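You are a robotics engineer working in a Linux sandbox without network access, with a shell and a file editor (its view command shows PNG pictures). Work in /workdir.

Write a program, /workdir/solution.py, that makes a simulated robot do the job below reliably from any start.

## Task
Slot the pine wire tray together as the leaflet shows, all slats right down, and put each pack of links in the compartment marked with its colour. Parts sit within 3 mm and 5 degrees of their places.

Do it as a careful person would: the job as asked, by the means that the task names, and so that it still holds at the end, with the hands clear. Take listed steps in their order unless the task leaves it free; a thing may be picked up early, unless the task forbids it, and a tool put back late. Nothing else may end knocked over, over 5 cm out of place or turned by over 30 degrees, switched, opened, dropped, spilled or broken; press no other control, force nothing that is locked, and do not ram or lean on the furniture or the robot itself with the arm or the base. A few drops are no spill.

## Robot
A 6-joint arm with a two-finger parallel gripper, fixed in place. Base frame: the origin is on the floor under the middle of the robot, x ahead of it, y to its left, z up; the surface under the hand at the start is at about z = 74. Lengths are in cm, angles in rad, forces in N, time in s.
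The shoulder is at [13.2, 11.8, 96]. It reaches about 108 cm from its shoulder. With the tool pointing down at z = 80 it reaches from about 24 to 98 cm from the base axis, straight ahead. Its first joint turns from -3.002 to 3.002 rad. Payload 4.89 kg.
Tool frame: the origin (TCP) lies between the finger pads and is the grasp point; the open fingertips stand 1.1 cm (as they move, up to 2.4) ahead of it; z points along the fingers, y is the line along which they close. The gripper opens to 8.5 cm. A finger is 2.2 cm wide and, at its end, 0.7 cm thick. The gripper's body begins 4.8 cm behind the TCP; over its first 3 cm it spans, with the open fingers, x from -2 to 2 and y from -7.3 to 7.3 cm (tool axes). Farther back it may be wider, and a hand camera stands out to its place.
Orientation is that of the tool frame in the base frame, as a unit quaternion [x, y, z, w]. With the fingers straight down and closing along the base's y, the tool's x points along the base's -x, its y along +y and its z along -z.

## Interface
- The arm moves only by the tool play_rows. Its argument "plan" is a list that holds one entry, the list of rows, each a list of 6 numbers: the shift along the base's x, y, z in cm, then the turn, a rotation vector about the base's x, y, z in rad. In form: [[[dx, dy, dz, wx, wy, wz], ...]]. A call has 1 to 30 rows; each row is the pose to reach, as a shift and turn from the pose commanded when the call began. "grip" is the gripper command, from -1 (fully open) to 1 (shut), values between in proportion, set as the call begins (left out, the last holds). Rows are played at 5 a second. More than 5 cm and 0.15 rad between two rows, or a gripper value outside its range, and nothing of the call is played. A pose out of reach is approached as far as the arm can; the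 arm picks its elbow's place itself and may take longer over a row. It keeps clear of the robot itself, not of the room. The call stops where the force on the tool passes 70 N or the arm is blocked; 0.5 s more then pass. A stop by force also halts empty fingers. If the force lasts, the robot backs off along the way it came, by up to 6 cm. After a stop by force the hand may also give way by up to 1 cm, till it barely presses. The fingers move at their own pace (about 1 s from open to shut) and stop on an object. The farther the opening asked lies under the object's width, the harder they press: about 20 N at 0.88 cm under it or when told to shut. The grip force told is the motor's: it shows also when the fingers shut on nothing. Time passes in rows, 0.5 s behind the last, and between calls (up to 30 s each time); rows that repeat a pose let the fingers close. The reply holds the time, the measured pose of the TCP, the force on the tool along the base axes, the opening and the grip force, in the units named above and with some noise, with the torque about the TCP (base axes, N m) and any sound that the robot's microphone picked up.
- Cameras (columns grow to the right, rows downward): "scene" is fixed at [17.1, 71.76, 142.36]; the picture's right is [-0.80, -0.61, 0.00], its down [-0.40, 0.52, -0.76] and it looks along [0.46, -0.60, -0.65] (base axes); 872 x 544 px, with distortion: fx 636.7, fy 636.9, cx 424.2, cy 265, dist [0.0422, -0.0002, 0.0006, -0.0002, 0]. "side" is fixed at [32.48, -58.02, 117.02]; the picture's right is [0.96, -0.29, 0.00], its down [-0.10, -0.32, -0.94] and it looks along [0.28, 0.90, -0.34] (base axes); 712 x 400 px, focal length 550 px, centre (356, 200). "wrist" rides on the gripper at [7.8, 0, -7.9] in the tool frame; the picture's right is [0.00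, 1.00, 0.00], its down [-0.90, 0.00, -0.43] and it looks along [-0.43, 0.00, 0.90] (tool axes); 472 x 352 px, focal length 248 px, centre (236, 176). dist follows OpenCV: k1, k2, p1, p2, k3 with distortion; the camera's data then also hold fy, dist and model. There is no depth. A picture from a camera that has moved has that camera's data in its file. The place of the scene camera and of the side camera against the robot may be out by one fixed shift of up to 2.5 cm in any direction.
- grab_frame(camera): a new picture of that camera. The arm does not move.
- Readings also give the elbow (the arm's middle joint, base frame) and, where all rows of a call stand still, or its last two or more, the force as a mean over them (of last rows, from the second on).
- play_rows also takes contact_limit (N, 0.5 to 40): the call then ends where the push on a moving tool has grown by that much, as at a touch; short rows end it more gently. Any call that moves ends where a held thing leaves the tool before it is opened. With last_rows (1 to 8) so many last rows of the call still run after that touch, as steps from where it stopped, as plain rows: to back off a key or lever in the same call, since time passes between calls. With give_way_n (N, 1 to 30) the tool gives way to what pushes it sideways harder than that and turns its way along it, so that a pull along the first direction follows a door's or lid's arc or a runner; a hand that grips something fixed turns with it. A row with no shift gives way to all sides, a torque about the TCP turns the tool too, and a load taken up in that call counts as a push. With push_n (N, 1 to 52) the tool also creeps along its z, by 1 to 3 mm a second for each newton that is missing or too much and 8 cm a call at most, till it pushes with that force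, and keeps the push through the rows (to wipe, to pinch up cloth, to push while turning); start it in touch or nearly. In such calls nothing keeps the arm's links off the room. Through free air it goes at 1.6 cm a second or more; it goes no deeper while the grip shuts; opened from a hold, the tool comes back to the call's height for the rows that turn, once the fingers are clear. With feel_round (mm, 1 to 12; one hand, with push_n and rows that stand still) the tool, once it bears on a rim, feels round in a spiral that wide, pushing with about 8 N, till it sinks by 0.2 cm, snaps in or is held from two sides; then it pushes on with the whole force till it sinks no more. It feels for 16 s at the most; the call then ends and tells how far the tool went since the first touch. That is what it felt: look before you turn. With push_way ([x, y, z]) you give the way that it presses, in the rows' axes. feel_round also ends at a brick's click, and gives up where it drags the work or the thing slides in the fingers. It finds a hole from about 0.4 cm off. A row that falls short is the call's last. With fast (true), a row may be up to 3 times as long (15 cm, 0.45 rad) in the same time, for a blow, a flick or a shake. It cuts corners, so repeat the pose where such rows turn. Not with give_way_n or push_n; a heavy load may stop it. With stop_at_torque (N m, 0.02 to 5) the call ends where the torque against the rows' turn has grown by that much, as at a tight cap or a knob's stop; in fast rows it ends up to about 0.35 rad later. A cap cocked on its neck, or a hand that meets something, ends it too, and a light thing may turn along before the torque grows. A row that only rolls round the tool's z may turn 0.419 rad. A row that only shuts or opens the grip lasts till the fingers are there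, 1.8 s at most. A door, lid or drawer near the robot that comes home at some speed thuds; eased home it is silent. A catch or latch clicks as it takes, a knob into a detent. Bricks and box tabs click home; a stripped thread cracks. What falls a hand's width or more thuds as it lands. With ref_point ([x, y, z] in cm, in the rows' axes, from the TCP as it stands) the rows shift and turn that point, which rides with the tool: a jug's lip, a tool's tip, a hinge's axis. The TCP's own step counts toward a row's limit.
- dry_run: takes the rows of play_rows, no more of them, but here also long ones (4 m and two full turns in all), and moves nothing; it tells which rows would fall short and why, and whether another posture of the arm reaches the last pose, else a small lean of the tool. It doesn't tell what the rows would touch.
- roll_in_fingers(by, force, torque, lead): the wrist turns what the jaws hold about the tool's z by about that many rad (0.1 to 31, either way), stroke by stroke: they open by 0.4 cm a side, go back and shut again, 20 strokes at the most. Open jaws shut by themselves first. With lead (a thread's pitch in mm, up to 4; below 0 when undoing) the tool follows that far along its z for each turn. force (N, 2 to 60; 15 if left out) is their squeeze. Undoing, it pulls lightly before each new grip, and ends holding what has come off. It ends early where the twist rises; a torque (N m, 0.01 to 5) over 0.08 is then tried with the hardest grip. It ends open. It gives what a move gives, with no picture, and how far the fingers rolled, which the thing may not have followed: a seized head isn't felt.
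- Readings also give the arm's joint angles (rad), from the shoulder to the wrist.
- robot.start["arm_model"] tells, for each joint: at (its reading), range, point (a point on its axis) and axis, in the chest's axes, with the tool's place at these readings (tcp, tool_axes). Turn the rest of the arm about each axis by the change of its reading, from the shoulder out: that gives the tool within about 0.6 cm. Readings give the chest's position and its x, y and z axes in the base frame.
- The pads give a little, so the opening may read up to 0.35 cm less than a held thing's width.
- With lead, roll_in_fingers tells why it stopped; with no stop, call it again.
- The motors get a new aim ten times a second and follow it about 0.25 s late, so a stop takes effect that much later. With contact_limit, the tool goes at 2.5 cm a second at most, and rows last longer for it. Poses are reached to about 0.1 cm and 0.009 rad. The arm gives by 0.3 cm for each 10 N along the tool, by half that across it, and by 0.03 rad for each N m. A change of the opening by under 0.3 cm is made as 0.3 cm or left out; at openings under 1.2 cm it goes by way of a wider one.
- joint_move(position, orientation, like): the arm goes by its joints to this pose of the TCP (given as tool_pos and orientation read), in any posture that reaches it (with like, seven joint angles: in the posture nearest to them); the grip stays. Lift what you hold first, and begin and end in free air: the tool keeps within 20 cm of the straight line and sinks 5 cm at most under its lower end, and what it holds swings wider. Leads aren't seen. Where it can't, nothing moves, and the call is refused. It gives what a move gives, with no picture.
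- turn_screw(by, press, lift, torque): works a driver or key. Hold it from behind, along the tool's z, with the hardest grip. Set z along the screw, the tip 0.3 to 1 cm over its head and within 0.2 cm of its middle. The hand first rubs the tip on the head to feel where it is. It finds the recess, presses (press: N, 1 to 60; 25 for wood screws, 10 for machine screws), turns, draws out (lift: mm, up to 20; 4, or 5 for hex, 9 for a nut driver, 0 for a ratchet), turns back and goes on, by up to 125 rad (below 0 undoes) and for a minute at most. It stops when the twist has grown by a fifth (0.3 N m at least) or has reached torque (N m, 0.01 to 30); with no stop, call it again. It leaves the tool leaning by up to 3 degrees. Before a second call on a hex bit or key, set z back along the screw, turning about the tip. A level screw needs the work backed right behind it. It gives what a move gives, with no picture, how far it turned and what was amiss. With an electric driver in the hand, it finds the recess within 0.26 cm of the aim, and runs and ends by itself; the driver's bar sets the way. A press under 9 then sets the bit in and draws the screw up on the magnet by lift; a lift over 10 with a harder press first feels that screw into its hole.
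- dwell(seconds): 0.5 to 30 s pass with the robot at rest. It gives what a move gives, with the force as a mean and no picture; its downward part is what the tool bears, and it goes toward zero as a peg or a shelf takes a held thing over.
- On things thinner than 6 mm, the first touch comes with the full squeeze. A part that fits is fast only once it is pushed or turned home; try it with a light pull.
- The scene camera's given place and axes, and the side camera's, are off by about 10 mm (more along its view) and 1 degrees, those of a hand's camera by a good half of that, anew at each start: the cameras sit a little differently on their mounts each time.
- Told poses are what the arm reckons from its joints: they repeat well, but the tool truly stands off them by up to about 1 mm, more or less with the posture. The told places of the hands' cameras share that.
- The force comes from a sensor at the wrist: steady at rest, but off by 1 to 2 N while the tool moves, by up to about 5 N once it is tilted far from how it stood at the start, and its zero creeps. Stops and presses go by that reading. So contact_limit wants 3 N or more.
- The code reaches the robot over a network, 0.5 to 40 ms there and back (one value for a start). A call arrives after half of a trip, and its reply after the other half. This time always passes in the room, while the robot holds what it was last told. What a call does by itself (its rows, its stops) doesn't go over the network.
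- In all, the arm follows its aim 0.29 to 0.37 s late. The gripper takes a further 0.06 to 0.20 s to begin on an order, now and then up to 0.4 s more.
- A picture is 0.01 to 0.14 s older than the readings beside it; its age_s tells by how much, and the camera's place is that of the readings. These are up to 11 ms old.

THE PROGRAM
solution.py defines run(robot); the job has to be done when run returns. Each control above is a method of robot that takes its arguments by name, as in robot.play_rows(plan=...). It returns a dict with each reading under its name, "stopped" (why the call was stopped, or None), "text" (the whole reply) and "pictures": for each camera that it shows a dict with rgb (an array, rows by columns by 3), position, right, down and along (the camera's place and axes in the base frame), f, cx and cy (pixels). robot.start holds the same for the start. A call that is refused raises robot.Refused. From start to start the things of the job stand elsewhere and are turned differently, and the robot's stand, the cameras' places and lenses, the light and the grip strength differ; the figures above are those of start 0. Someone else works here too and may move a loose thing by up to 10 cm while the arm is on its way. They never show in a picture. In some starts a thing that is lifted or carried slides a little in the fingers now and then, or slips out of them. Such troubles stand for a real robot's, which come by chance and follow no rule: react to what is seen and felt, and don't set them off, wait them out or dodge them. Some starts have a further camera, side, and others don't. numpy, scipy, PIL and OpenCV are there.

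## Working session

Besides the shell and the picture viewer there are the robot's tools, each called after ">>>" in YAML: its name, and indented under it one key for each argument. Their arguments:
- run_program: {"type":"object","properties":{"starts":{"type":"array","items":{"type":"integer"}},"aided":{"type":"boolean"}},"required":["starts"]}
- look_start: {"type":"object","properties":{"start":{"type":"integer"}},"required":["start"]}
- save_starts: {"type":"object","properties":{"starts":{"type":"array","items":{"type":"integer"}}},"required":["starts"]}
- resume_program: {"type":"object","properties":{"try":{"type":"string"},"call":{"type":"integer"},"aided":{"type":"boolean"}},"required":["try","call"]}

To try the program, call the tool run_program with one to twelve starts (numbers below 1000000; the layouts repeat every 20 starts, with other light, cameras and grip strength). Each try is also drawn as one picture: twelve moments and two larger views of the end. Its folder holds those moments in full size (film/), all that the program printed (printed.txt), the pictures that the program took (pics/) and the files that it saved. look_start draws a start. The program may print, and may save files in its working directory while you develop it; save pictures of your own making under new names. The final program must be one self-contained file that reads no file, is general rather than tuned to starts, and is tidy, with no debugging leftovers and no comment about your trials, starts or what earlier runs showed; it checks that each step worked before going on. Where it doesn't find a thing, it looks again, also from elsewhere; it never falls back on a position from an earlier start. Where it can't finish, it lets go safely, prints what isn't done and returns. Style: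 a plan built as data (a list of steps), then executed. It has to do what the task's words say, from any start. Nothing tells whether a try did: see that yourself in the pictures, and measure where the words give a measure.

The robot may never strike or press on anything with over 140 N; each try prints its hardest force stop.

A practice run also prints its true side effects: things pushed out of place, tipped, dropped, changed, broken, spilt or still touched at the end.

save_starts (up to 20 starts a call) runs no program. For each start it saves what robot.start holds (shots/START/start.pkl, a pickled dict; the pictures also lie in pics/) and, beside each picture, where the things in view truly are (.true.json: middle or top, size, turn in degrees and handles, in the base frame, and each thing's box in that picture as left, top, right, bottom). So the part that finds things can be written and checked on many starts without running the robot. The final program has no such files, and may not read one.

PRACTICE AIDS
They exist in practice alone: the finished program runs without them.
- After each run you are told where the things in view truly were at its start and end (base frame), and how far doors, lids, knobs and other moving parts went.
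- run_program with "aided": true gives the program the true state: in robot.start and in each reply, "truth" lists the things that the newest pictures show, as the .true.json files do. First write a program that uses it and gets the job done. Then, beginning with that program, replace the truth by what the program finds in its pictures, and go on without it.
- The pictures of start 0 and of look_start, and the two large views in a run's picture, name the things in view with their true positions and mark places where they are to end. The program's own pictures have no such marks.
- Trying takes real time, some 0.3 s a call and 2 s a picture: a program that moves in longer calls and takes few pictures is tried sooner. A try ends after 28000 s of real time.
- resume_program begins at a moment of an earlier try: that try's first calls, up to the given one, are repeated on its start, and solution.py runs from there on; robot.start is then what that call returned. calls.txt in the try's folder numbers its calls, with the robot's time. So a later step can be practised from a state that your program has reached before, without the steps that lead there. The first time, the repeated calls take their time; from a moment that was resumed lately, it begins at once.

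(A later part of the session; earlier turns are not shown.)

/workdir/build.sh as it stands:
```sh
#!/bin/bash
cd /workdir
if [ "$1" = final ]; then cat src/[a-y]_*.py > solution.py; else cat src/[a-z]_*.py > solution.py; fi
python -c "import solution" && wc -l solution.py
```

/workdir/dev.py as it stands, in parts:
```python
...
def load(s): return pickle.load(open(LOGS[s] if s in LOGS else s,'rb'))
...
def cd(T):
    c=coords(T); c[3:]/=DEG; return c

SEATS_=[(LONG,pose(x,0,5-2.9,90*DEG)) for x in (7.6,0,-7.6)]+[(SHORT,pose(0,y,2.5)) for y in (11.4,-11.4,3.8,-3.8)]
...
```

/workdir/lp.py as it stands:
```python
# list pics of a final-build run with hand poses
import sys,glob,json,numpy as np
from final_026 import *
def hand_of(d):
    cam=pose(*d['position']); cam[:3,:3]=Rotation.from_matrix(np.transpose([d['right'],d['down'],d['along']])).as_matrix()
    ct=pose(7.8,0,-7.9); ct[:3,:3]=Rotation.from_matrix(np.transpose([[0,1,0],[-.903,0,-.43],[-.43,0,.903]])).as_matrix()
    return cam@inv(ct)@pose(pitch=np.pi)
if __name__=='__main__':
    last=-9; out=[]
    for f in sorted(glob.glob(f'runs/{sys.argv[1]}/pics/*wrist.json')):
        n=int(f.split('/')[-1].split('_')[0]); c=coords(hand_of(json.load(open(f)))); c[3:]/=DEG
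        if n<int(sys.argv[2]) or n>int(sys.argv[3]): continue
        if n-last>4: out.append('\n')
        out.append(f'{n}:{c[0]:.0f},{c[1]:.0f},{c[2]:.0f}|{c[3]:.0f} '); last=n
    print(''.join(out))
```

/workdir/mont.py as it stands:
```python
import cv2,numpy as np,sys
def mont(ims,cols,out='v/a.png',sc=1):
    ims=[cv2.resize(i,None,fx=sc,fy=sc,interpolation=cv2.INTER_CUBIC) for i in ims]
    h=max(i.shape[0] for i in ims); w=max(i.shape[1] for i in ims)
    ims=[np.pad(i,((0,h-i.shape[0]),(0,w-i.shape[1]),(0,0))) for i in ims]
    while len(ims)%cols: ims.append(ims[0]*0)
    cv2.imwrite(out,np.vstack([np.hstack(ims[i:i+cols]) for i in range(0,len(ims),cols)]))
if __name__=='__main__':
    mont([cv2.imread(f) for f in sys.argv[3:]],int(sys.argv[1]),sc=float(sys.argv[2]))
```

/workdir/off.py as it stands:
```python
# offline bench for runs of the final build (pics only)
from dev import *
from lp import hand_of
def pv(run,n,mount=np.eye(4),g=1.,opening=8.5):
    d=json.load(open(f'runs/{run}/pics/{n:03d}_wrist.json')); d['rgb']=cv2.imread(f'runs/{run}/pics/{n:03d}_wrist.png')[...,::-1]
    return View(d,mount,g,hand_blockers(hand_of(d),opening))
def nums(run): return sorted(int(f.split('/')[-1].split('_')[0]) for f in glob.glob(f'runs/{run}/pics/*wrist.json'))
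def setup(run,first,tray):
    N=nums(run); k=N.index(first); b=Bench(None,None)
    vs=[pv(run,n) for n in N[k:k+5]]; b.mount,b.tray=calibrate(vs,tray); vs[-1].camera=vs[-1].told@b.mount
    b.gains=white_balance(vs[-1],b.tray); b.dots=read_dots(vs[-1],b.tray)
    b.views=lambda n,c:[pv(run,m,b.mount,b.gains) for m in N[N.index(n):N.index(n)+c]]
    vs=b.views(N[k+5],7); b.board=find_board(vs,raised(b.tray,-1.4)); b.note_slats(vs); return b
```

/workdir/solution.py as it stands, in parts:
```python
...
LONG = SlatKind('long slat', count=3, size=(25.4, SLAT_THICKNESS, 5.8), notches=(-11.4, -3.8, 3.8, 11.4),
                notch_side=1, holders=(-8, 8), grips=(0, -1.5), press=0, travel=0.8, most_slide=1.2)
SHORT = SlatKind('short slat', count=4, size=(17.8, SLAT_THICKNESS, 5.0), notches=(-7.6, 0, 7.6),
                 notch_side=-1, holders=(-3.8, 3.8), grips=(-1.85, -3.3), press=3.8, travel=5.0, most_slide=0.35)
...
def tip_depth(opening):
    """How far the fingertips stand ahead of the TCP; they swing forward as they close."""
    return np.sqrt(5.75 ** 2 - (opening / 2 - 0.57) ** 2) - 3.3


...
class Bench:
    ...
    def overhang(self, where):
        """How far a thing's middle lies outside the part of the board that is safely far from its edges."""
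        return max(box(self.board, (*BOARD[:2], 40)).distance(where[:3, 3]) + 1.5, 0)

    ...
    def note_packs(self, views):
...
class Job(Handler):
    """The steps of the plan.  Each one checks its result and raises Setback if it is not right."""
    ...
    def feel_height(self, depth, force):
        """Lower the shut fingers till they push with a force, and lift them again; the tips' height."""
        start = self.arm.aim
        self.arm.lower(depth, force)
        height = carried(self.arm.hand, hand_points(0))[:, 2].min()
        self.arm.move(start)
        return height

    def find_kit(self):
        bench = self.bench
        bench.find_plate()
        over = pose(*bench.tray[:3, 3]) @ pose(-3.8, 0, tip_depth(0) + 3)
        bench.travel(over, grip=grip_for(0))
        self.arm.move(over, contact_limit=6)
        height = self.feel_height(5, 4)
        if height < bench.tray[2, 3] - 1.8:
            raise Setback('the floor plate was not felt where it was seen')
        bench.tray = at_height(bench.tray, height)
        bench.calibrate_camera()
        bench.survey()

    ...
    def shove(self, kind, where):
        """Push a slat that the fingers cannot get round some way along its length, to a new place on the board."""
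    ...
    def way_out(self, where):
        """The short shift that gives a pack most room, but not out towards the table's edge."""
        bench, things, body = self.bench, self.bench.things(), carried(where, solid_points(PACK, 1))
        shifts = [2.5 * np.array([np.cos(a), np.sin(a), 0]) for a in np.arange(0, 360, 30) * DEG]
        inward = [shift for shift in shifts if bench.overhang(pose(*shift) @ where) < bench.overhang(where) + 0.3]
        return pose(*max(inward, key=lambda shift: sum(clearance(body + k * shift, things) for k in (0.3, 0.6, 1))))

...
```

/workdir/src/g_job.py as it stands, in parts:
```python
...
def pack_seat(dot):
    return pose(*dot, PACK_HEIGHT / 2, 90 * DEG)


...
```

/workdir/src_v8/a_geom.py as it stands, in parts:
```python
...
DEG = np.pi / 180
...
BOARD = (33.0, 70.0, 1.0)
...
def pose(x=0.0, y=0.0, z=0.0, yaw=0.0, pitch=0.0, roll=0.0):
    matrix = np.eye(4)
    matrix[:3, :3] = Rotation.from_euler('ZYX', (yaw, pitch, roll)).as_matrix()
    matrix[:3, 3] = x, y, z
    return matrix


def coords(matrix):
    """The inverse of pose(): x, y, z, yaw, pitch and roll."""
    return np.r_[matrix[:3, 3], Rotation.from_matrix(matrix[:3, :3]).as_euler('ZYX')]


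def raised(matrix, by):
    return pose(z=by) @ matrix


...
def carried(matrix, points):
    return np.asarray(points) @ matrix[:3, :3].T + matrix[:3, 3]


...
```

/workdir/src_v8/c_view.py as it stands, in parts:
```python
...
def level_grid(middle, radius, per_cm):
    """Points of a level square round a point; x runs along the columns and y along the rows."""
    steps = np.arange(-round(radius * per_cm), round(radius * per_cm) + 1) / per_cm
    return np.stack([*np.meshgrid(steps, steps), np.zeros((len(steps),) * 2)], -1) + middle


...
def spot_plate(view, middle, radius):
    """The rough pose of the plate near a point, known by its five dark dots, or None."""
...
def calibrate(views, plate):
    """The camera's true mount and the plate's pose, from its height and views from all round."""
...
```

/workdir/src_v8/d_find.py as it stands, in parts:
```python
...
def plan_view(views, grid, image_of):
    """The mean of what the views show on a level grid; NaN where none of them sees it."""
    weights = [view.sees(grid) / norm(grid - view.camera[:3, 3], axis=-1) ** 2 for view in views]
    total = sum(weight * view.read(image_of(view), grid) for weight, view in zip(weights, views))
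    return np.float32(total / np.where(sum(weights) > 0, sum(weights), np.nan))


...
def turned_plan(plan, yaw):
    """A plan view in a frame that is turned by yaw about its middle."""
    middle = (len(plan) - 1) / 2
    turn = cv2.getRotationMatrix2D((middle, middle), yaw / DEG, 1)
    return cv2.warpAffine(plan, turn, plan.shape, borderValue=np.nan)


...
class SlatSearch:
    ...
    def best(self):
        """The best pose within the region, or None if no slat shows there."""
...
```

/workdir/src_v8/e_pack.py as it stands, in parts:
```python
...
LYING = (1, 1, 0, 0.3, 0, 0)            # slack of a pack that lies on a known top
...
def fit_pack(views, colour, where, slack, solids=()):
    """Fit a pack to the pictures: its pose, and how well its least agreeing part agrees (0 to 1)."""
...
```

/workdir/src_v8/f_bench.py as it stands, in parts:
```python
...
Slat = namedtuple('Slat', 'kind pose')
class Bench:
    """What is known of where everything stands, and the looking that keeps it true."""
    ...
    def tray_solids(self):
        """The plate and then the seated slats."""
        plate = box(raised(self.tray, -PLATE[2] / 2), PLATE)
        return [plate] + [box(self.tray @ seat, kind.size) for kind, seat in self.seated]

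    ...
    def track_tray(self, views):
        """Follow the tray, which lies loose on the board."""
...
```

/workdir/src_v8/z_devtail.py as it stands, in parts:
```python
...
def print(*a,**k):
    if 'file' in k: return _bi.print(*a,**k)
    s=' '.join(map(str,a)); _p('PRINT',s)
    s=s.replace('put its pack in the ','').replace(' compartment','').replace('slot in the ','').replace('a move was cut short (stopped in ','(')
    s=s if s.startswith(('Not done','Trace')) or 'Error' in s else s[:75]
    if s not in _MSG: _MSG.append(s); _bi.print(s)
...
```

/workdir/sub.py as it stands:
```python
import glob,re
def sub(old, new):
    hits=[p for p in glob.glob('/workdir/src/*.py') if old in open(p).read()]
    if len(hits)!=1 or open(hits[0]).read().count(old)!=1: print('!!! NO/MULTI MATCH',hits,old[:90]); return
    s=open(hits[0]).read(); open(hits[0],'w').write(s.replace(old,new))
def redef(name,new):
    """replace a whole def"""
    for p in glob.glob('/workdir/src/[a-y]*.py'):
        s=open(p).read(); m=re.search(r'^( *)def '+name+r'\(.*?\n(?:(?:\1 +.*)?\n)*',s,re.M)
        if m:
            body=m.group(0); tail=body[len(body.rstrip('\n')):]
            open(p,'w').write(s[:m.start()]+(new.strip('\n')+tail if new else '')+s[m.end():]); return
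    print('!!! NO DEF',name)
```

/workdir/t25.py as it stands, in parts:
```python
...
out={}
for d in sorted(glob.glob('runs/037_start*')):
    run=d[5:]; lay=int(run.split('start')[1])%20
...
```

```bash
cd /workdir && sed -n 1,215p src/d_find.py
```

```text
def read_dots(view, plate):
    """The place on the plate of the dot of each colour."""
    hue, saturation, value = view.hsv
    likeness = {colour: saturation * np.cos((hue - HUES[colour][0]) * DEG) for colour in HUES if colour != 'band'}
    dots = {}
    for colour, image in {**likeness, 'black': -value, 'white': value}.items():
        dots[colour] = max((dot for dot in DOTS if dot not in dots.values()),
                           key=lambda dot: view.read(image, carried(plate, level_grid((*dot, 0), 1, 2))).mean())
    return dots


def white_balance(view, plate):
    """Gains for red, green and blue that take the cast out of the slate-grey mat by the plate."""
    mat = carried(plate, list(product((-12, -11, 11, 12), spread(-14, 14, 0.3), [-PLATE[2]])))
    gains = (0.96, 1.0, 1.04) / np.median([view.read(channel, mat) for channel in cv2.split(view.rgb)], 1)
    return np.clip(gains / gains[1], 0.8, 1.25)


def plan_view(views, grid, image_of):
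    """The mean of what the views show on a level grid; NaN where none of them sees it."""
    weights = [view.sees(grid) / norm(grid - view.camera[:3, 3], axis=-1) ** 2 for view in views]
    total = sum(weight * view.read(image_of(view), grid) for weight, view in zip(weights, views))
    return np.float32(total / np.where(sum(weights) > 0, sum(weights), np.nan))


def seek_edges(views, edges, near):
    """The rough pose, slid or turned some way from a given one, in which a model's edges show best."""
    per_cm, reach, extent = 4, 12, 17
    bins = np.arange(-extent * per_cm - 0.5, extent * per_cm + 1) / per_cm
    yaws = np.arange(-45, 46, 1) * DEG
    scores = np.zeros((len(yaws), *level_grid(0, reach, per_cm).shape[:2]))
    for z in np.unique(edges[:, 0, 2].round(2)):
        grid = carried(near, level_grid((0, 0, z), reach + extent, per_cm))
        slopes = np.gradient(plan_view(views, grid, lambda view: np.log(view.pale + 20)))[::-1]
        for yaw, score in zip(yaws, scores):
            points, outward = carried(pose(yaw=yaw), edges[abs(edges[:, 0, 2] - z) < 0.01]).swapaxes(0, 1)
            for slope, weights in zip(slopes, outward.T):
                kernel = np.histogram2d(points[:, 1], points[:, 0], bins, weights=weights)[0]
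                score -= cv2.matchTemplate(np.nan_to_num(np.tanh(12 * slope)), np.float32(kernel), cv2.TM_CCORR)
    turn, row, column = np.unravel_index(scores.argmax(), scores.shape)
    return near @ pose(*level_grid(0, reach, per_cm)[row, column], yaws[turn])


def find_board(views, level):
    """The pose of the board's top near a pose on it, known by the thin wooden line round its mat, or None."""
    per_cm, radius = 5, 52
    steps = np.arange(-radius * per_cm, radius * per_cm + 1) / per_cm
    plan = plan_view(views, carried(level, level_grid(0, radius, per_cm)), lambda view: np.log(view.rgb[..., 0] + 20))
    best, found = 0.5, None
    for yaw in np.arange(-15, 15.1, 0.25) * DEG:
        turned = turned_plan(plan, yaw)
        scores, middle = [], []
        for image, size in ((turned, BOARD[0]), (turned.T, BOARD[1])):
            line = image - np.maximum(np.roll(image, 3, 1), np.roll(image, -3, 1))
            share = (line > 0.05).sum(0) / np.clip(np.isfinite(line).sum(0), 100, per_cm * (sum(BOARD[:2]) - size))
            both = np.sqrt(np.prod([np.interp(steps + side * size / 2, steps, share, 0, 0) for side in (-1, 1)], 0))
            scores.append(both.max())
            middle.append(steps[both.argmax()])
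        if np.mean(scores) > best:
            best, found = np.mean(scores), level @ pose(*middle, yaw=yaw)
    return found


# ---------------------------------------------------------------------------- finding slats

def turned_plan(plan, yaw):
    """A plan view in a frame that is turned by yaw about its middle."""
    middle = (len(plan) - 1) / 2
    turn = cv2.getRotationMatrix2D((middle, middle), yaw / DEG, 1)
    return cv2.warpAffine(plan, turn, plan.shape, borderValue=np.nan)


def light_rectangles(views, middle, radius, length, width, count):
    """Poses of the likeliest light rectangles of a size in the level plane through a point."""
    per_cm = 5
    grid = level_grid(middle, radius, per_cm)
    plan = plan_view(views, grid, lambda view: np.log(view.pale + 20))
    guesses = []
    for yaw in np.arange(-90, 90, 1) * DEG:
        turned = turned_plan(plan, yaw)
        scores = 0
        for offset, window, weight in (((0, width / 2), (length, 0), 0.7), ((length / 2, 0), (0, width), 0.3)):
            offset, window = np.array(offset), [int(w * per_cm) | 1 for w in window]
            across = 0.25 * unit(offset)
            fall = np.nan_to_num(shifted(turned, -across, per_cm) - shifted(turned, across, per_cm))
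            scores += weight * np.minimum(*(shifted(cv2.blur(np.tanh(4 * side * fall), window), side * offset, per_cm)
                                            for side in (-1, 1)))
        peaks = (scores == cv2.dilate(scores, np.ones((11, 41)))) & (scores > 0.2)
        guesses += [(score, pose(*middle, yaw) @ pose(*(place - middle)))
                    for score, place in zip(scores[peaks], grid[peaks])]
    found = []
    for _, guess in sorted(guesses, key=lambda g: -g[0]):
        if len(found) < count and not any(box(other, (length, 3, 1)).distance(guess[:3, 3]) < 0 for other in found):
            found.append(guess)
    return found


def find_standing_slats(views, kind, ground, radius, solids):
    """The poses of the slats of a kind that stand level with a point and near it, the surest first."""
    length, thickness, height = kind.size
    foot = [(along, 0, 0.5 - height / 2) for along in spread(-length / 2, length / 2, 0.5)]
    fits = [fit_edges(views, slat_edges(kind), raised(top, -height / 2), FLAT, (3, 2), solids)
            for top in light_rectangles(views, np.add(ground, (0, 0, height)), radius, length, thickness, 14)]
    found = []
    for where, agreeing in sorted(fits, key=lambda fit: -fit[1]):
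        if agreeing > 0.65 and clearance(carried(where, foot), solids + found) > 0:
            found.append(box(where, kind.size).grown(0.25))
    return [slat.pose for slat in found]


def stray_pine(view, board, tray, dots, solids):
    """Per pixel: 1 on pine that no known thing explains, 0 where nothing can be told, below 0 off pine."""
    hue, saturation, value = view.hsv
    glare = (view.rgb.max(2) > 245) & (saturation < 0.2)
    pine = np.uint8(glare | (abs(hue - 52) < 24) & (saturation < 0.5) & (value * (saturation - 0.03) > 6))
    red, near = view.rgb[..., 0], np.ones((5, 5))
    pine &= cv2.erode(pine, near) | (2 * red > cv2.erode(red, near) + cv2.dilate(red, near))
    floor = carried(inv(tray), view.on_level(tray[2, 3]))[..., :2]
    dotted = np.any([norm(floor - dot, axis=-1) < DOT_RADIUS - 0.25 for dot in dots], 0)
    table = view.on_level(tray[2, 3] - 3)
    plain = view.sees(table, [solid.grown(0.25) for solid in solids[1:]])
    plain &= dotted | view.sees(table, [solids[0].grown(0.25)])
    plain &= box(board @ pose(-1), np.add(BOARD, (4, 14, 20))).distance(table) < 0    # not the leaflet behind it
    return np.float32(np.where(pine, plain, -1.5) * view.sees(table))


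class SlatSearch:
    """Seeks the pose, any way up, in which a slat covers the most stray pine in some views."""

    def __init__(self, kind, views, evidence, solids, region):
        self.views, self.evidence, self.region = views, evidence, region
        self.solids = [solid for solid in solids if region.distance(solid.pose[:3, 3]) < norm(solid.halves)]
        self.chance = np.random.default_rng(0)
        self.size = np.array(kind.size)
        body = (Halton(3, scramble=False).random(1500) - 0.5) * self.size
        notched = abs(body[:, :1] - kind.notches).min(1) < SLAT_THICKNESS / 2
        self.body = body[~(notched & (body[:, 2] * kind.notch_side > 0))]

    def cover(self, guesses, blur):
        """For rows of coords: the area of stray pine that each covers, less for each unlikely feature.

        A slat is unlikely to sink into a solid, to hang in the air with either half, to lie high or to lean.
        """
        turns = Rotation.from_euler('ZYX', guesses[:, 3:]).as_matrix()
        points = self.body[:int(60 / blur)] @ turns.transpose(0, 2, 1) + guesses[:, None, :3]
        along = self.body[:int(16 / blur), 0]
        gaps = np.min([solid.distance(points[:, :len(along)]) for solid in self.solids], 0)
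        sunk = np.maximum(-gaps, 0)
        hanging = np.maximum(gaps[:, along < 2].min(1), gaps[:, along > -2].min(1))
        total = -100 * sunk.mean(1) - 5 * sunk.max(1) - 2 * np.maximum(hanging - 3 * blur, 0)
        leaning = np.minimum(10 * abs(guesses[:, 5]), 4 * abs(np.cos(guesses[:, 5])))
        total -= 0.2 * (guesses[:, 2] - self.region.pose[2, 3]) + np.minimum(leaning, 1.5)
        for view, image in zip(self.views, self.evidence):
            image = np.pad(cv2.GaussianBlur(image, (0, 0), 7 * blur)[1:-1, 1:-1], 1)
            facing = abs(unit(view.camera[:3, 3] - guesses[:, None, :3]) @ turns)[:, 0]
            total += facing @ (self.size.prod() / self.size) * view.read(image, points).mean(1) / len(self.views)
        return total - 20 * np.maximum(self.region.distance(guesses[:, :3]), 0)

    def improve(self, guesses, first_blur):
        """Keep the best guesses and vary them, ever more finely; the best cover and its pose."""
        for blur in np.geomspace(first_blur, 0.07, 14):
            scores = self.cover(guesses, blur)
            best = guesses[np.argsort(-scores)[:int(100 * blur)]]
            changes = self.chance.normal(size=(int(1200 * blur), 6)) * blur * (1, 1, 1, 0.08, 0.08, 0.3)
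            changes[::2, 5] = 0
            guesses = np.r_[best, self.chance.choice(best, len(changes)) + changes]
        return scores.max(), pose(*best[0])

    def best(self):
        """The best pose within the region, or None if no slat shows there."""
        halves = self.region.halves
        spots = carried(self.region.pose, self.chance.uniform(-halves, halves, (int(50 * halves.prod()), 3)))
        support = sum(view.read(image, spots) for view, image in zip(self.views, self.evidence))
        spots = spots[np.argsort(-support)[:900]]
        found = []
        for roll in np.array([0, 0, 45, 90, -45, -90]) * DEG:
            yaw, along = self.chance.uniform(-0.5, 0.5, (2, 3000)) * [[np.pi], [self.size[0]]]
            x, y, z = self.chance.choice(spots, 3000).T
            guesses = np.broadcast_arrays(x + along * np.cos(yaw), y + along * np.sin(yaw), z, yaw, 0, roll)
            found.append(self.improve(np.transpose(guesses), 0.7))
        where = max(found, key=lambda result: result[0])[1]
        ways_up = [way for way in (where, where @ pose(roll=np.pi)) if way[2, 2] > -0.8]
        cover, where = max((self.improve(coords(way)[None], 0.2) for way in ways_up), key=lambda result: result[0])
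        return where if cover > 2 else None
```

```bash
cd /workdir && python lp.py 046_start1899 0 130; P=runs/046_start1899/pics; python mont.py 3 0.9 $P/003_wrist.png $P/014_wrist.png $P/023_wrist.png $P/026_wrist.png $P/035_wrist.png $P/039_wrist.png; cat dev.py | head -30
```

```text
0:30,36,101|0 3:62,18,100|0 
14:62,17,102|0 
23:70,16,88|0 26:68,15,95|-90 30:68,18,88|90 32:68,17,96|90 35:65,16,100|0 37:72,20,100|0 39:65,12,100|0 42:62,-8,100|0 44:50,-1,100|0 46:50,16,100|0 49:50,33,100|0 51:62,40,100|0 54:62,18,100|0 
63:70,16,88|0 66:68,15,95|-90 70:68,18,88|90 72:68,17,96|90 75:65,16,100|-0 77:72,20,100|0 79:65,12,100|0 82:62,-8,100|-0 84:50,-1,100|0 86:50,16,100|0 89:50,33,100|0 91:62,40,100|0 94:62,18,100|-0 
103:70,16,88|-0 105:68,15,95|-90 109:68,18,88|90 111:68,17,96|90 113:65,16,100|0 116:72,20,100|0 118:65,12,100|0 120:62,-8,100|0 122:50,-1,100|0 125:50,16,100|0 127:50,33,100|0 129:62,40,100|0 
import glob,pickle,json,time,sys
for f in sorted(glob.glob('/workdir/src/[a-y]_*.py')): exec(compile(open(f).read(),f,'exec'))
from mont import mont
np.set_printoptions(precision=2,suppress=True,linewidth=170)
LOGS={s:f'runs/006_start{s}/log.pkl' for s in (6,7,9,10,11,14,15,19)}
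def load(s): return pickle.load(open(LOGS[s] if s in LOGS else s,'rb'))
def wview(o,mount=np.eye(4),gains=1.):
    return View(o['pictures']['wrist'],mount,gains,hand_blockers(hand_pose(o['tool']),o['tool']['grip_width']))
def truth(o,name): return [t for t in o['truth'] if name in t['name']]
def cd(T):
    c=coords(T); c[3:]/=DEG; return c

SEATS_=[(LONG,pose(x,0,5-2.9,90*DEG)) for x in (7.6,0,-7.6)]+[(SHORT,pose(0,y,2.5)) for y in (11.4,-11.4,3.8,-3.8)]
def gains_(v,P):
    pts=carried(P,[(x,y,-1.4) for x in (-11,-12,11,12) for y in np.arange(-14,14,.3)])
    c=np.median([v.read(v.rgb[...,k],pts) for k in range(3)],1)
    g=np.array([.96,1,1.04])/c
    return g/g[1]
def slat_solid(kind,T): return box(T,kind.size)
def draw_box(im,v,T,size,col):
    c=np.array(list(product(*[(-s/2,s/2) for s in size]))); p=v.project(carried(T,c))
    for i in range(8):
        for j in range(i):
            if (c[i]!=c[j]).sum()==1: cv2.line(im,tuple((p[i]*16).astype(int)),tuple((p[j]*16).astype(int)),col if c[i][2]+c[j][2]<=0 else (0,0,255),1,cv2.LINE_AA,4)
```

View /workdir/v/a.png

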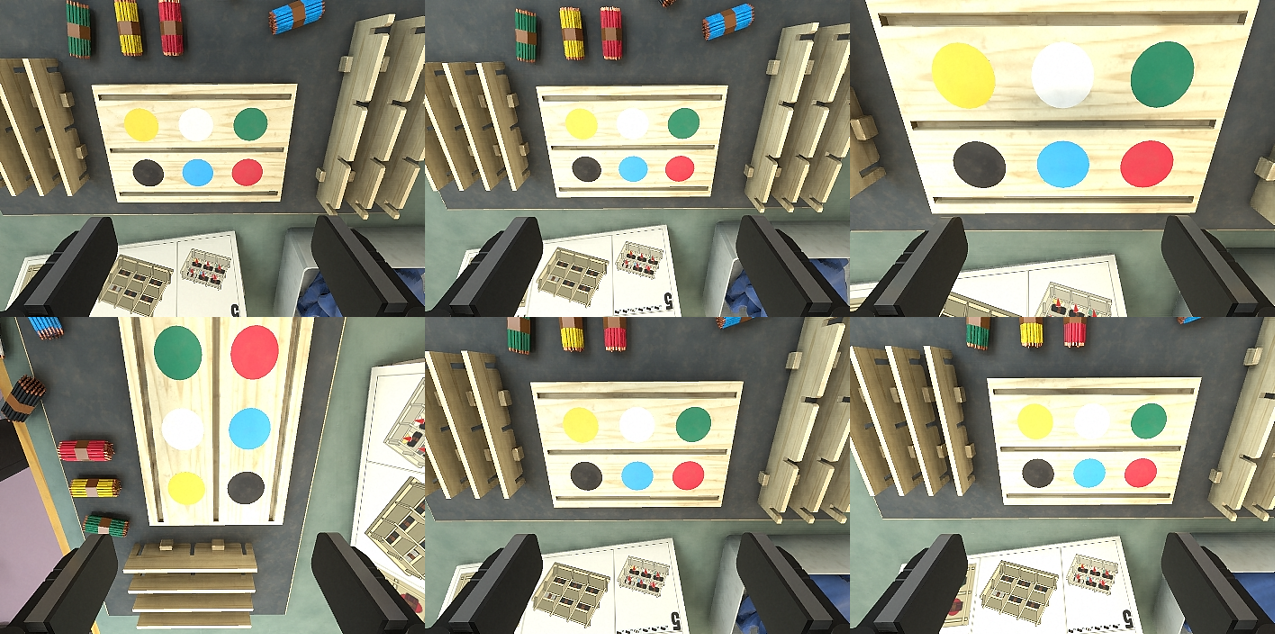

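```bash
cd /workdir && cat > t40.py <<'E'
from off import *
run='046_start1899'
for n in (3,14,54,94):
    v=pv(run,n); r=spot_plate(v,(67,17,76.4),15); print(n,cd(r))
N=nums(run)
for first in (23,63,103):
    k=N.index(first); print(first,cd(hand_of(json.load(open(f'runs/{run}/pics/{first:03d}_wrist.json')))))
    z=hand_of(json.load(open(f'runs/{run}/pics/{first:03d}_wrist.json')))[2,3]-12
    vs=[pv(run,n) for n in N[k:k+5]]; m,t=calibrate(vs,pose(68,16,z)); print(cd(m),cd(t))
    views=[pv(run,n,m) for n in N[k+5:k+12]]
    level=raised(t,-1.4)
    per_cm, radius = 5, 52
    steps = np.arange(-radius * per_cm, radius * per_cm + 1) / per_cm
    plan = plan_view(views, carried(level, level_grid(0, radius, per_cm)), lambda view: np.log(view.rgb[..., 0] + 20))
    R=[]
    for yaw in np.arange(-15, 15.1, 0.25) * DEG:
        turned = turned_plan(plan, yaw)
        scores, middle = [], []
        for image, size in ((turned, BOARD[0]), (turned.T, BOARD[1])):
            line = image - np.maximum(np.roll(image, 3, 1), np.roll(image, -3, 1))
            share = (line > 0.05).sum(0) / np.clip(np.isfinite(line).sum(0), 100, per_cm * (sum(BOARD[:2]) - size))
            two=[np.interp(steps + side * size / 2, steps, share, 0, 0) for side in (-1, 1)]
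            both = np.sqrt(np.prod(two, 0))
            scores.append(both.max()); middle.append((steps[both.argmax()],two[0][both.argmax()],two[1][both.argmax()]))
        R.append((np.mean(scores),yaw/DEG,np.array(scores),np.array(middle).ravel()))
    print(max(R,key=lambda r:r[0]))
    cv2.imwrite(f'v/p{first}.png',np.uint8(np.clip(np.nan_to_num(np.exp(plan)-20),0,255)))
E
python t40.py; python mont.py 2 1.2 v/p23.png v/p103.png
```

```text
3 [67.3  16.09 78.46  0.88  0.    0.  ]
14 [67.41 16.1  78.1   0.9   0.    0.  ]
54 [67.42 16.21 78.46  0.88  0.    0.  ]
94 [67.3  16.09 78.46  0.88  0.    0.  ]
23 [69.62 16.07 88.34  0.1   0.1  -0.11]
[ 0.03 -0.02  1.92  0.14 -0.09  0.55] [67.96 16.09 76.34  0.26  0.    0.  ]
(np.float64(0.48424598051675694), np.float64(0.0), array([0.51, 0.46]), array([-3.6 ,  0.46,  0.56, -0.2 ,  0.28,  0.75]))
63 [70.06 16.03 88.39  0.2   0.52 -0.07]
[ 0.01 -0.02  1.88  0.51 -0.17  0.53] [67.95 16.07 76.39 -0.13  0.    0.  ]
(np.float64(0.4967223011298688), np.float64(0.25), array([0.61, 0.39]), array([-3.6 ,  0.59,  0.62,  0.  ,  0.47,  0.32]))
103 [69.98 16.02 88.39 -0.01  0.3  -0.05]
[ 0.02 -0.09  1.87  0.58 -0.17  0.4 ] [67.95 16.07 76.39 -0.19  0.    0.  ]
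(np.float64(0.5176691571404103), np.float64(0.25), array([0.58, 0.46]), array([-3.6 ,  0.45,  0.73,  0.  ,  0.6 ,  0.35]))
```

View /workdir/v/a.png

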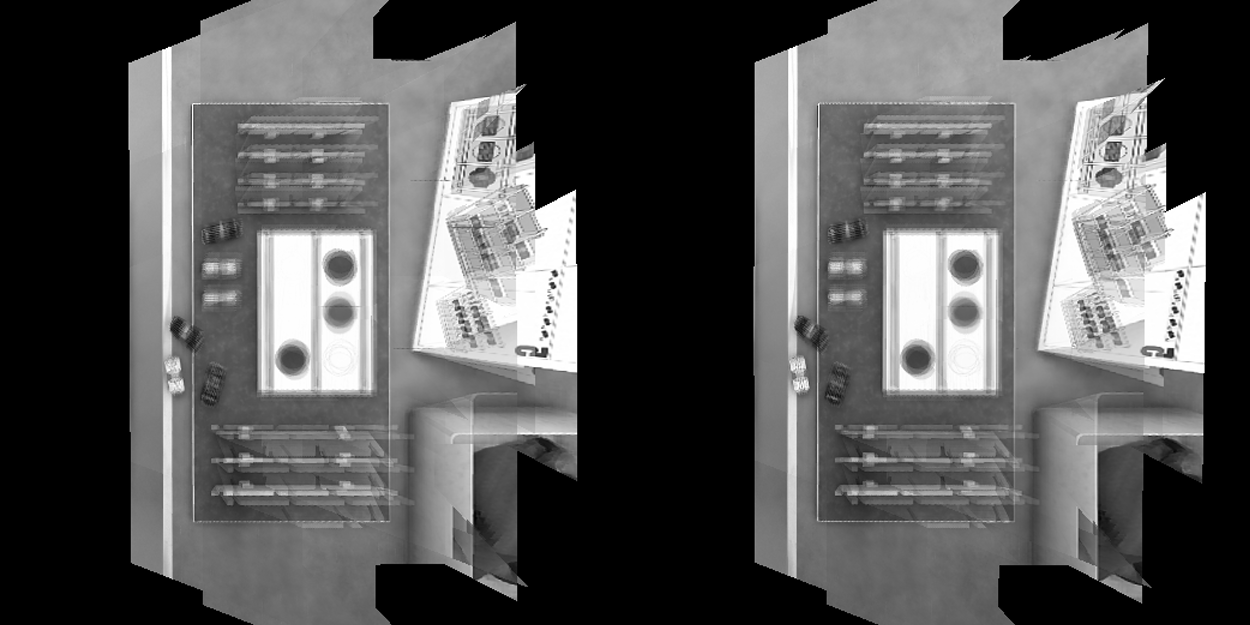

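```bash
cd /workdir && cat > t41.py <<'E'
from off import *
out={}
def lay_of(run):
    lay=int(run.split('start')[1])%20
    L=[t for f in glob.glob(f'shots/{lay}/pics/*scene.true.json') for t in (lambda j:j if isinstance(j,list) else j.get('things',j))(json.load(open(f))) if 'long' in t['name']]
    return L[0]['centre'][0], min(t['centre'][1] for t in L)-20
if __name__=='__main__':
  runs=[d[5:] for p in ('026','034','035','037','039','046') for d in sorted(glob.glob(f'runs/{p}_start*'))]
  for run in runs[int(sys.argv[1])::2]:
    d='runs/'+run; bx,by=lay_of(run)
    N=nums(run); H={n:hand_of(json.load(open(f'{d}/pics/{n:03d}_wrist.json'))) for n in N[:40]}
    k=next(i for i,n in enumerate(N) if abs(coords(H[n])[3]+90*DEG)<.1)-1
    vs=[pv(run,n) for n in N[k:k+5]]; r=calibrate(vs,pose(bx+3.5,by,76.4))
    if r is None: print(run,'cal fail'); continue
    m,t=r; views=[pv(run,n,m) for n in N[k+5:k+12]]
    plan = plan_view(views, carried(raised(t,-1.4), level_grid(0, 52, 5)), lambda view: np.log(view.rgb[..., 0] + 20))
    seen=spot_plate(pv(run,N[k-1]),(bx+3.5,by,76.4),15)
    out[run]=dict(plan=plan,mount=m,tray=t,b=(bx,by),k=k,seen=seen)
  pickle.dump(out,open(f'B{sys.argv[1]}.pkl','wb'))
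E
export OMP_NUM_THREADS=1; (python t41.py 0 & python t41.py 1; wait)
cat > t42.py <<'E'
from off import *
D={**pickle.load(open('B0.pkl','rb')),**pickle.load(open('B1.pkl','rb'))}
print(len(D))
M=np.array([cd(r['mount']) for r in D.values()]); print('mount sd',M.std(0),'max',abs(M).max(0))
S=np.array([(r['seen']-r['tray'])[:3,3] for r in D.values()]); print('seen',S.mean(0),S.std(0),S.min(0),S.max(0))
E
python t42.py
```

```text
72
mount sd [0.39 0.31 0.71 0.38 0.36 0.35] max [0.98 0.81 1.86 0.94 0.76 0.94]
seen [ 0.04 -0.05 -0.09] [0.51 0.44 0.66] [-1.24 -1.08 -1.54] [1.28 0.92 1.7 ]
```

```bash
cd /workdir && cat > t43.py <<'E'
from off import *
D={**pickle.load(open('B0.pkl','rb')),**pickle.load(open('B1.pkl','rb'))}
per_cm, radius = 5, 52
steps = np.arange(-radius * per_cm, radius * per_cm + 1) / per_cm
def sc(plan,yaw,smooth,thr):
    turned = turned_plan(plan, yaw); out=[]
    for image, size in ((turned, BOARD[0]), (turned.T, BOARD[1])):
        if smooth: image=gaussian_filter1d(image,smooth,axis=0,truncate=2)
        line = image - np.maximum(np.roll(image, 3, 1), np.roll(image, -3, 1))
        share = (line > thr).sum(0) / np.clip(np.isfinite(line).sum(0), 100, per_cm * (sum(BOARD[:2]) - size))
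        out.append(np.sqrt(np.prod([np.interp(steps + side * size / 2, steps, share, 0, 0) for side in (-1, 1)], 0)))
    return out
for smooth,thr in ((0,.05),(2,.05),(3,.03),(5,.03),(5,.02)):
    R=[]
    for run,r in D.items():
        c=coords(inv(r['tray'])@pose(*r['b'],76.4)); best=None
        for yaw in np.arange(-.75,.8,.25)*DEG:
            o=sc(r['plan'],yaw,smooth,thr)
            t=[o[i][abs(steps-c[i])<.5].max() for i in (0,1)]; f=[o[i][abs(steps-c[i])>=.7].max() for i in (0,1)]
            e=[steps[o[i].argmax()]-c[i] for i in (0,1)]
            if best is None or np.mean(t)>best[0]: best=(np.mean(t),*t,*f,*e,(yaw-c[3])/DEG)
        R.append(best)
    R=np.array(R); print(smooth,thr,'lowest',np.sort(R[:,0])[:5],'axis min',R[:,1:3].min(0),'false max',R[:,3:5].max(0),'margin',(R[:,1:3]-R[:,3:5]).min(0),'err',abs(R[:,5:]).max(0))
E
python t43.py
```

```text
0 0.05 lowest [0.49 0.59 0.6  0.62 0.63] axis min [0.55 0.42] false max [0.28 0.25] margin [0.38 0.3 ] err [0.26 0.28 0.51]
2 0.05 lowest [0.51 0.6  0.61 0.64 0.64] axis min [0.56 0.45] false max [0.28 0.21] margin [0.42 0.35] err [0.26 0.28 0.51]
3 0.03 lowest [0.57 0.69 0.7  0.71 0.72] axis min [0.59 0.54] false max [0.36 0.24] margin [0.4  0.41] err [0.26 0.21 0.51]
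5 0.03 lowest [0.55 0.71 0.71 0.72 0.74] axis min [0.59 0.51] false max [0.36 0.21] margin [0.41 0.42] err [0.26 0.21 0.51]
5 0.02 lowest [0.65 0.75 0.76 0.76 0.77] axis min [0.57 0.68] false max [0.41 0.27] margin [0.32 0.53] err [0.26 0.21 0.38]
```

```bash
cd /workdir && sed -e "s/037_start/046_start/; s/P37.pkl/P46.pkl/" t25.py > t44.py && sed -i "s/best, found = 0.5, None/best, found = 0.37, None/" src/d_find.py && grep -n "best, found = " src/*.py && python t44.py && cat > t45.py <<'E'
from off import *
D=pickle.load(open(sys.argv[1],'rb'))
for run,r in D.items():
    b=Bench(None,None); b.tray,b.board,b.dots=r['tray'],r['board'],r['dots']; b.seated=[Slat(*s) for s in SEATS_]
    b.packs={c:b.tray@pack_seat(d) for c,d in b.dots.items()}
    vs={c:pv(run,r['inplace'][c][0],r['mount'],r['gains']) for c in b.dots if r['inplace'][c]}; V=list(vs.values())
    t0=b.tray; b.track_tray(V); sh=cd(inv(t0)@b.tray)[[0,1,3]]; off=[]
    for c,v in vs.items():
        b.track_tray([v]); off.append((fit_pack([v],c,b.packs[c],LYING,b.tray_solids())[0]-b.tray@pack_seat(b.dots[c]))[:2,3])
    off=np.array(off); print(run[9:],'plate',sh,'x',off[:,0],'y',off[:,1])
print(list(vs))
E
python t45.py P46.pkl
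```

```text
src/d_find.py:49:    best, found = 0.37, None
src/d_find.py:60:            best, found = np.mean(scores), level @ pose(*middle, yaw=yaw)
src/e_pack.py:39:    best, found = 0.35, None
src/e_pack.py:45:            best, found = scores.max(), raised(pose(*grid.reshape(-1, 3)[scores.argmax()], yaw), -0.9)
start1808 6 6; start1817 6 6; start1836 6 6; start1843 6 6; start1861 6 6; start1886 6 6; start1899 6 6; start1912 6 6; start1927 6 6; start1944 6 6; start1955 6 6; start1970 6 6; 1808 plate [ 0.03 -0.02  0.  ] x [0.08 0.18 0.19 0.05 0.16 0.16] y [-0.05  0.06  0.02 -0.02  0.   -0.05]
1817 plate [ 0.08  0.08 -0.1 ] x [ 0.02  0.06 -0.06  0.06 -0.05  0.  ] y [-0.11 -0.   -0.05 -0.01  0.01 -0.06]
1836 plate [0.1  0.06 0.  ] x [-0.11 -0.04  0.18 -0.13  0.07  0.13] y [ 0.08  0.03 -0.04 -0.02  0.05 -0.02]
1843 plate [ 0.01 -0.06  0.05] x [ 0.08 -0.    0.08  0.04  0.08  0.17] y [-0.02 -0.02  0.03  0.07 -0.03  0.04]
1861 plate [0.35 0.2  0.43] x [0.09 0.06 0.07 0.06 0.16 0.02] y [ 0.02  0.04 -0.03  0.07 -0.03  0.03]
1886 plate [ 0.09 -0.    0.03] x [0.09 0.11 0.11 0.1  0.01 0.09] y [-0.06  0.04  0.01 -0.01 -0.06 -0.  ]
1899 plate [ 0.2  -0.04  0.06] x [-0.08  0.    0.02 -0.06  0.03  0.03] y [ 0.06  0.02  0.04  0.04  0.08 -0.12]
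1912 plate [0.1  0.03 0.09] x [ 0.01  0.02 -0.05  0.04  0.05  0.11] y [-0.06  0.08  0.02 -0.05  0.03  0.  ]
1927 plate [ 0.04  0.14 -0.05] x [ 0.01  0.04  0.11 -0.06  0.04  0.04] y [ 0.02  0.01 -0.05 -0.03  0.03 -0.1 ]
1944 plate [ 0.06  0.06 -0.1 ] x [0.   0.   0.1  0.12 0.07 0.17] y [-0.02  0.03 -0.02 -0.06  0.04 -0.01]
1955 plate [ 0.01  0.01 -0.05] x [0.09 0.08 0.12 0.12 0.04 0.07] y [ 0.06 -0.04  0.06 -0.01 -0.02  0.15]
1970 plate [0.09 0.   0.11] x [0.04 0.02 0.07 0.14 0.08 0.07] y [0.01 0.04 0.02 0.02 0.06 0.06]
['red', 'yellow', 'green', 'blue', 'black', 'white']
```

```bash
cd /workdir && python lp.py 046_start1861 40 330
```

```text
40:67,45,100|-0 43:70,41,89|-0 
58:79,20,90|-90 
63:79,20,82|-90 
78:70,46,89|-0 
91:72,20,90|-90 
96:72,20,81|-90 
111:70,50,89|0 
124:64,20,90|-90 128:64,20,81|-90 
142:70,3,88|-0 
154:70,31,89|0 158:70,31,86|0 
172:70,-1,88|0 
182:70,9,89|0 186:70,9,86|0 
201:70,-5,88|0 
213:70,24,89|0 217:70,24,86|1 
230:70,-9,88|0 
241:70,16,89|0 245:70,16,86|1 
282:64,13,88|-0 284:64,23,88|-0 287:58,19,82|-0 
299:77,29,86|-90 
308:77,22,88|-89 310:61,37,88|54 312:53,43,88|54 315:53,35,82|54 
330:77,22,86|91 
```

```bash
cd /workdir && cat > t46.py <<'E'
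from off import *
D=pickle.load(open('P46.pkl','rb')); run='046_start1861'; r=D[run]
b=Bench(None,None); b.tray,b.board,b.dots=r['tray'],r['board'],r['dots']; t0=b.tray
for n,k in ((58,0),(63,0),(91,1),(96,1),(124,2),(128,2),(154,3),(158,3),(182,4),(186,4),(213,5),(217,5),(241,6),(245,6),(299,7),(308,7)):
    b.seated=[Slat(*s) for s in SEATS_[:k]]
    v=pv(run,n,r['mount'],r['gains'],0.6 if k<7 else 8.5)
    try: b.track_tray([v]); print(n,k,cd(inv(t0)@b.tray)[[0,1,3]])
    except Exception as e: print(n,e)
E
python t46.py; sed -n 95,175p runs/046_start1861/calls.txt | awk '{printf "%s:%s%s ", $1,$2,($4=="grab_frame"?"G":"")}'
```

```text
58 0 [-0.   -0.04  0.02]
63 0 [ 0.05 -0.08  0.03]
91 1 [ 0.04 -0.04 -0.05]
96 1 [ 0.08 -0.03  0.01]
124 2 [ 0.06 -0.02 -0.07]
128 2 [ 0.09 -0.01 -0.03]
154 3 [0.07 0.02 0.04]
158 3 [0.09 0.03 0.04]
182 4 [ 0.04  0.05 -0.04]
186 4 [0.05 0.05 0.03]
213 5 [0.2  0.12 0.34]
217 5 [0.19 0.12 0.34]
241 6 [0.2  0.15 0.39]
245 6 [0.21 0.17 0.35]
299 7 [0.37 0.14 0.6 ]
308 7 [0.38 0.2  0.58]
95:180.7 96:182.4 97:187.5 98:192.6 99:193.7 100:193.7G 101:196.9 102:200.0 103:201.1 104:201.2G 105:202.7 106:205.0 107:207.5 108:209.2 109:210.5 110:212.2 111:214.5 112:216.8 113:217.9 114:219.2 115:222.9 116:222.9G 117:224.3 118:225.8 119:228.2 120:229.9 121:231.9 122:233.6 123:235.3 124:240.4 125:244.3 126:244.3G 127:245.5 128:248.7 129:249.8 130:249.8G 131:251.4 132:257.0 133:258.9 134:260.5 135:261.8 136:263.5 137:265.8 138:267.9 139:268.9 140:270.3 141:273.1 142:273.2G 143:274.6 144:276.0 145:278.4 146:280.1 147:282.2 148:283.9 149:285.6 150:289.3 151:289.3G 152:290.5 153:293.6 154:294.6 155:294.7G 156:296.2 157:299.9 158:304.2 159:305.9 160:308.6 161:310.3 162:311.6 163:313.3 164:315.6 165:317.5 166:318.6 167:320.0 168:321.8 169:321.9G 170:323.9 171:325.4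 172:327.8 173:329.5 174:331.8 175:333.5 
```

```bash
cd /workdir && python - <<'E'
from sub import *
sub("pose(-3.8, 0, tip_depth(0) + 3)","pose(-3.8, 0, tip_depth(0) + 3.5)")
sub("height = self.feel_height(5, 4)","height = self.feel_height(7, 4)")
sub("if height < bench.tray[2, 3] - 1.8:","if height < bench.tray[2, 3] - 3.3:")
E
cat > t47.py <<'E'
from off import *
D=pickle.load(open('P46.pkl','rb'))
st=pickle.load(open('shots/19/start.pkl','rb'))
class R:
    class Refused(Exception): pass
    start=st
    def __init__(s): s.p=np.array(st['tool_pos'],float); s.q=Rotation.from_quat(st['orientation']); s.w=8.5; s.log=[]
    def play_rows(s,plan,grip=None,**k):
        rows=np.array(plan[0]); assert len(rows)<=30
        d=np.diff(np.r_[np.zeros((1,6)),rows],axis=0); assert norm(d[:,:3],axis=1).max()<=5 and norm(d[:,3:],axis=1).max()<=.15
        s.p=s.p+rows[-1,:3]; s.q=Rotation.from_rotvec(rows[-1,3:])*s.q
        if grip is not None: s.w=(1-grip)*4.25
        s.log.append(s.p)
        return dict(tool_pos=s.p,orientation=s.q.as_quat(),grip_width=s.w,stopped=None)
run='046_start1899'; b=setup(run,23,pose(68,16,76.4)); b.note_packs(b.views(37,7))
r=R(); j=Job(r); b.robot,b.arm=r,j.arm; j.bench=b
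for c in list(b.packs):
    w=b.packs.pop(c); print(c,cd(w)[:4],round(b.overhang(w),1),j.way_out(w)[:2,3]); b.packs[c]=w
for kind,w in ((SHORT,pose(57,10,75.3,90*DEG,0,90*DEG)),(LONG,pose(79,16,75.3,90*DEG,0,90*DEG)),(SHORT,pose(60,0.5,77.5,0,0,180*DEG))):
    r.log=[]
    try: j.shove(kind,w); print(kind.name,np.array(r.log[-3:]).ravel())
    except Setback as e: print(kind.name,e)
E
python t47.py; ./build.sh final; awk 'length>120' solution.py | wc -l; grep -nE "truth|open\(|pickle|DROP" solution.py; diff final_046.py solution.py; cp solution.py final_047.py
```

```text
red [52.37 13.55 76.12 -0.01] 0 [1.25 2.17]
yellow [52.45  8.62 76.12 -0.33] 0 [-2.5  0. ]
green [ 52.62   2.54  76.12 -11.9 ] 0 [-2.5  0. ]
blue [ 51.14  28.08  76.12 -73.15] 0 [ 2.17 -1.25]
black [46.7  19.28 75.79 37.3 ] 2.6 [2.5 0. ]
white [44.94 26.44 75.12 80.22] 4.3 [0.  2.5]
short slat [57.   20.9  77.72 57.   15.9  77.72 57.   20.9  77.72]
long slat [79.   30.7  77.72 79.   25.7  77.72 79.   30.7  77.72]
short slat [70.9   0.5  79.92 65.9   0.5  79.92 70.9   0.5  79.92]
1695 solution.py
0
526c526
<     best, found = 0.5, None
---
>     best, found = 0.37, None
1302c1302
<         over = pose(*bench.tray[:3, 3]) @ pose(-3.8, 0, tip_depth(0) + 3)
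---
>         over = pose(*bench.tray[:3, 3]) @ pose(-3.8, 0, tip_depth(0) + 3.5)
1305,1306c1305,1306
<         height = self.feel_height(5, 4)
<         if height < bench.tray[2, 3] - 1.8:
---
>         height = self.feel_height(7, 4)
>         if height < bench.tray[2, 3] - 3.3:
```

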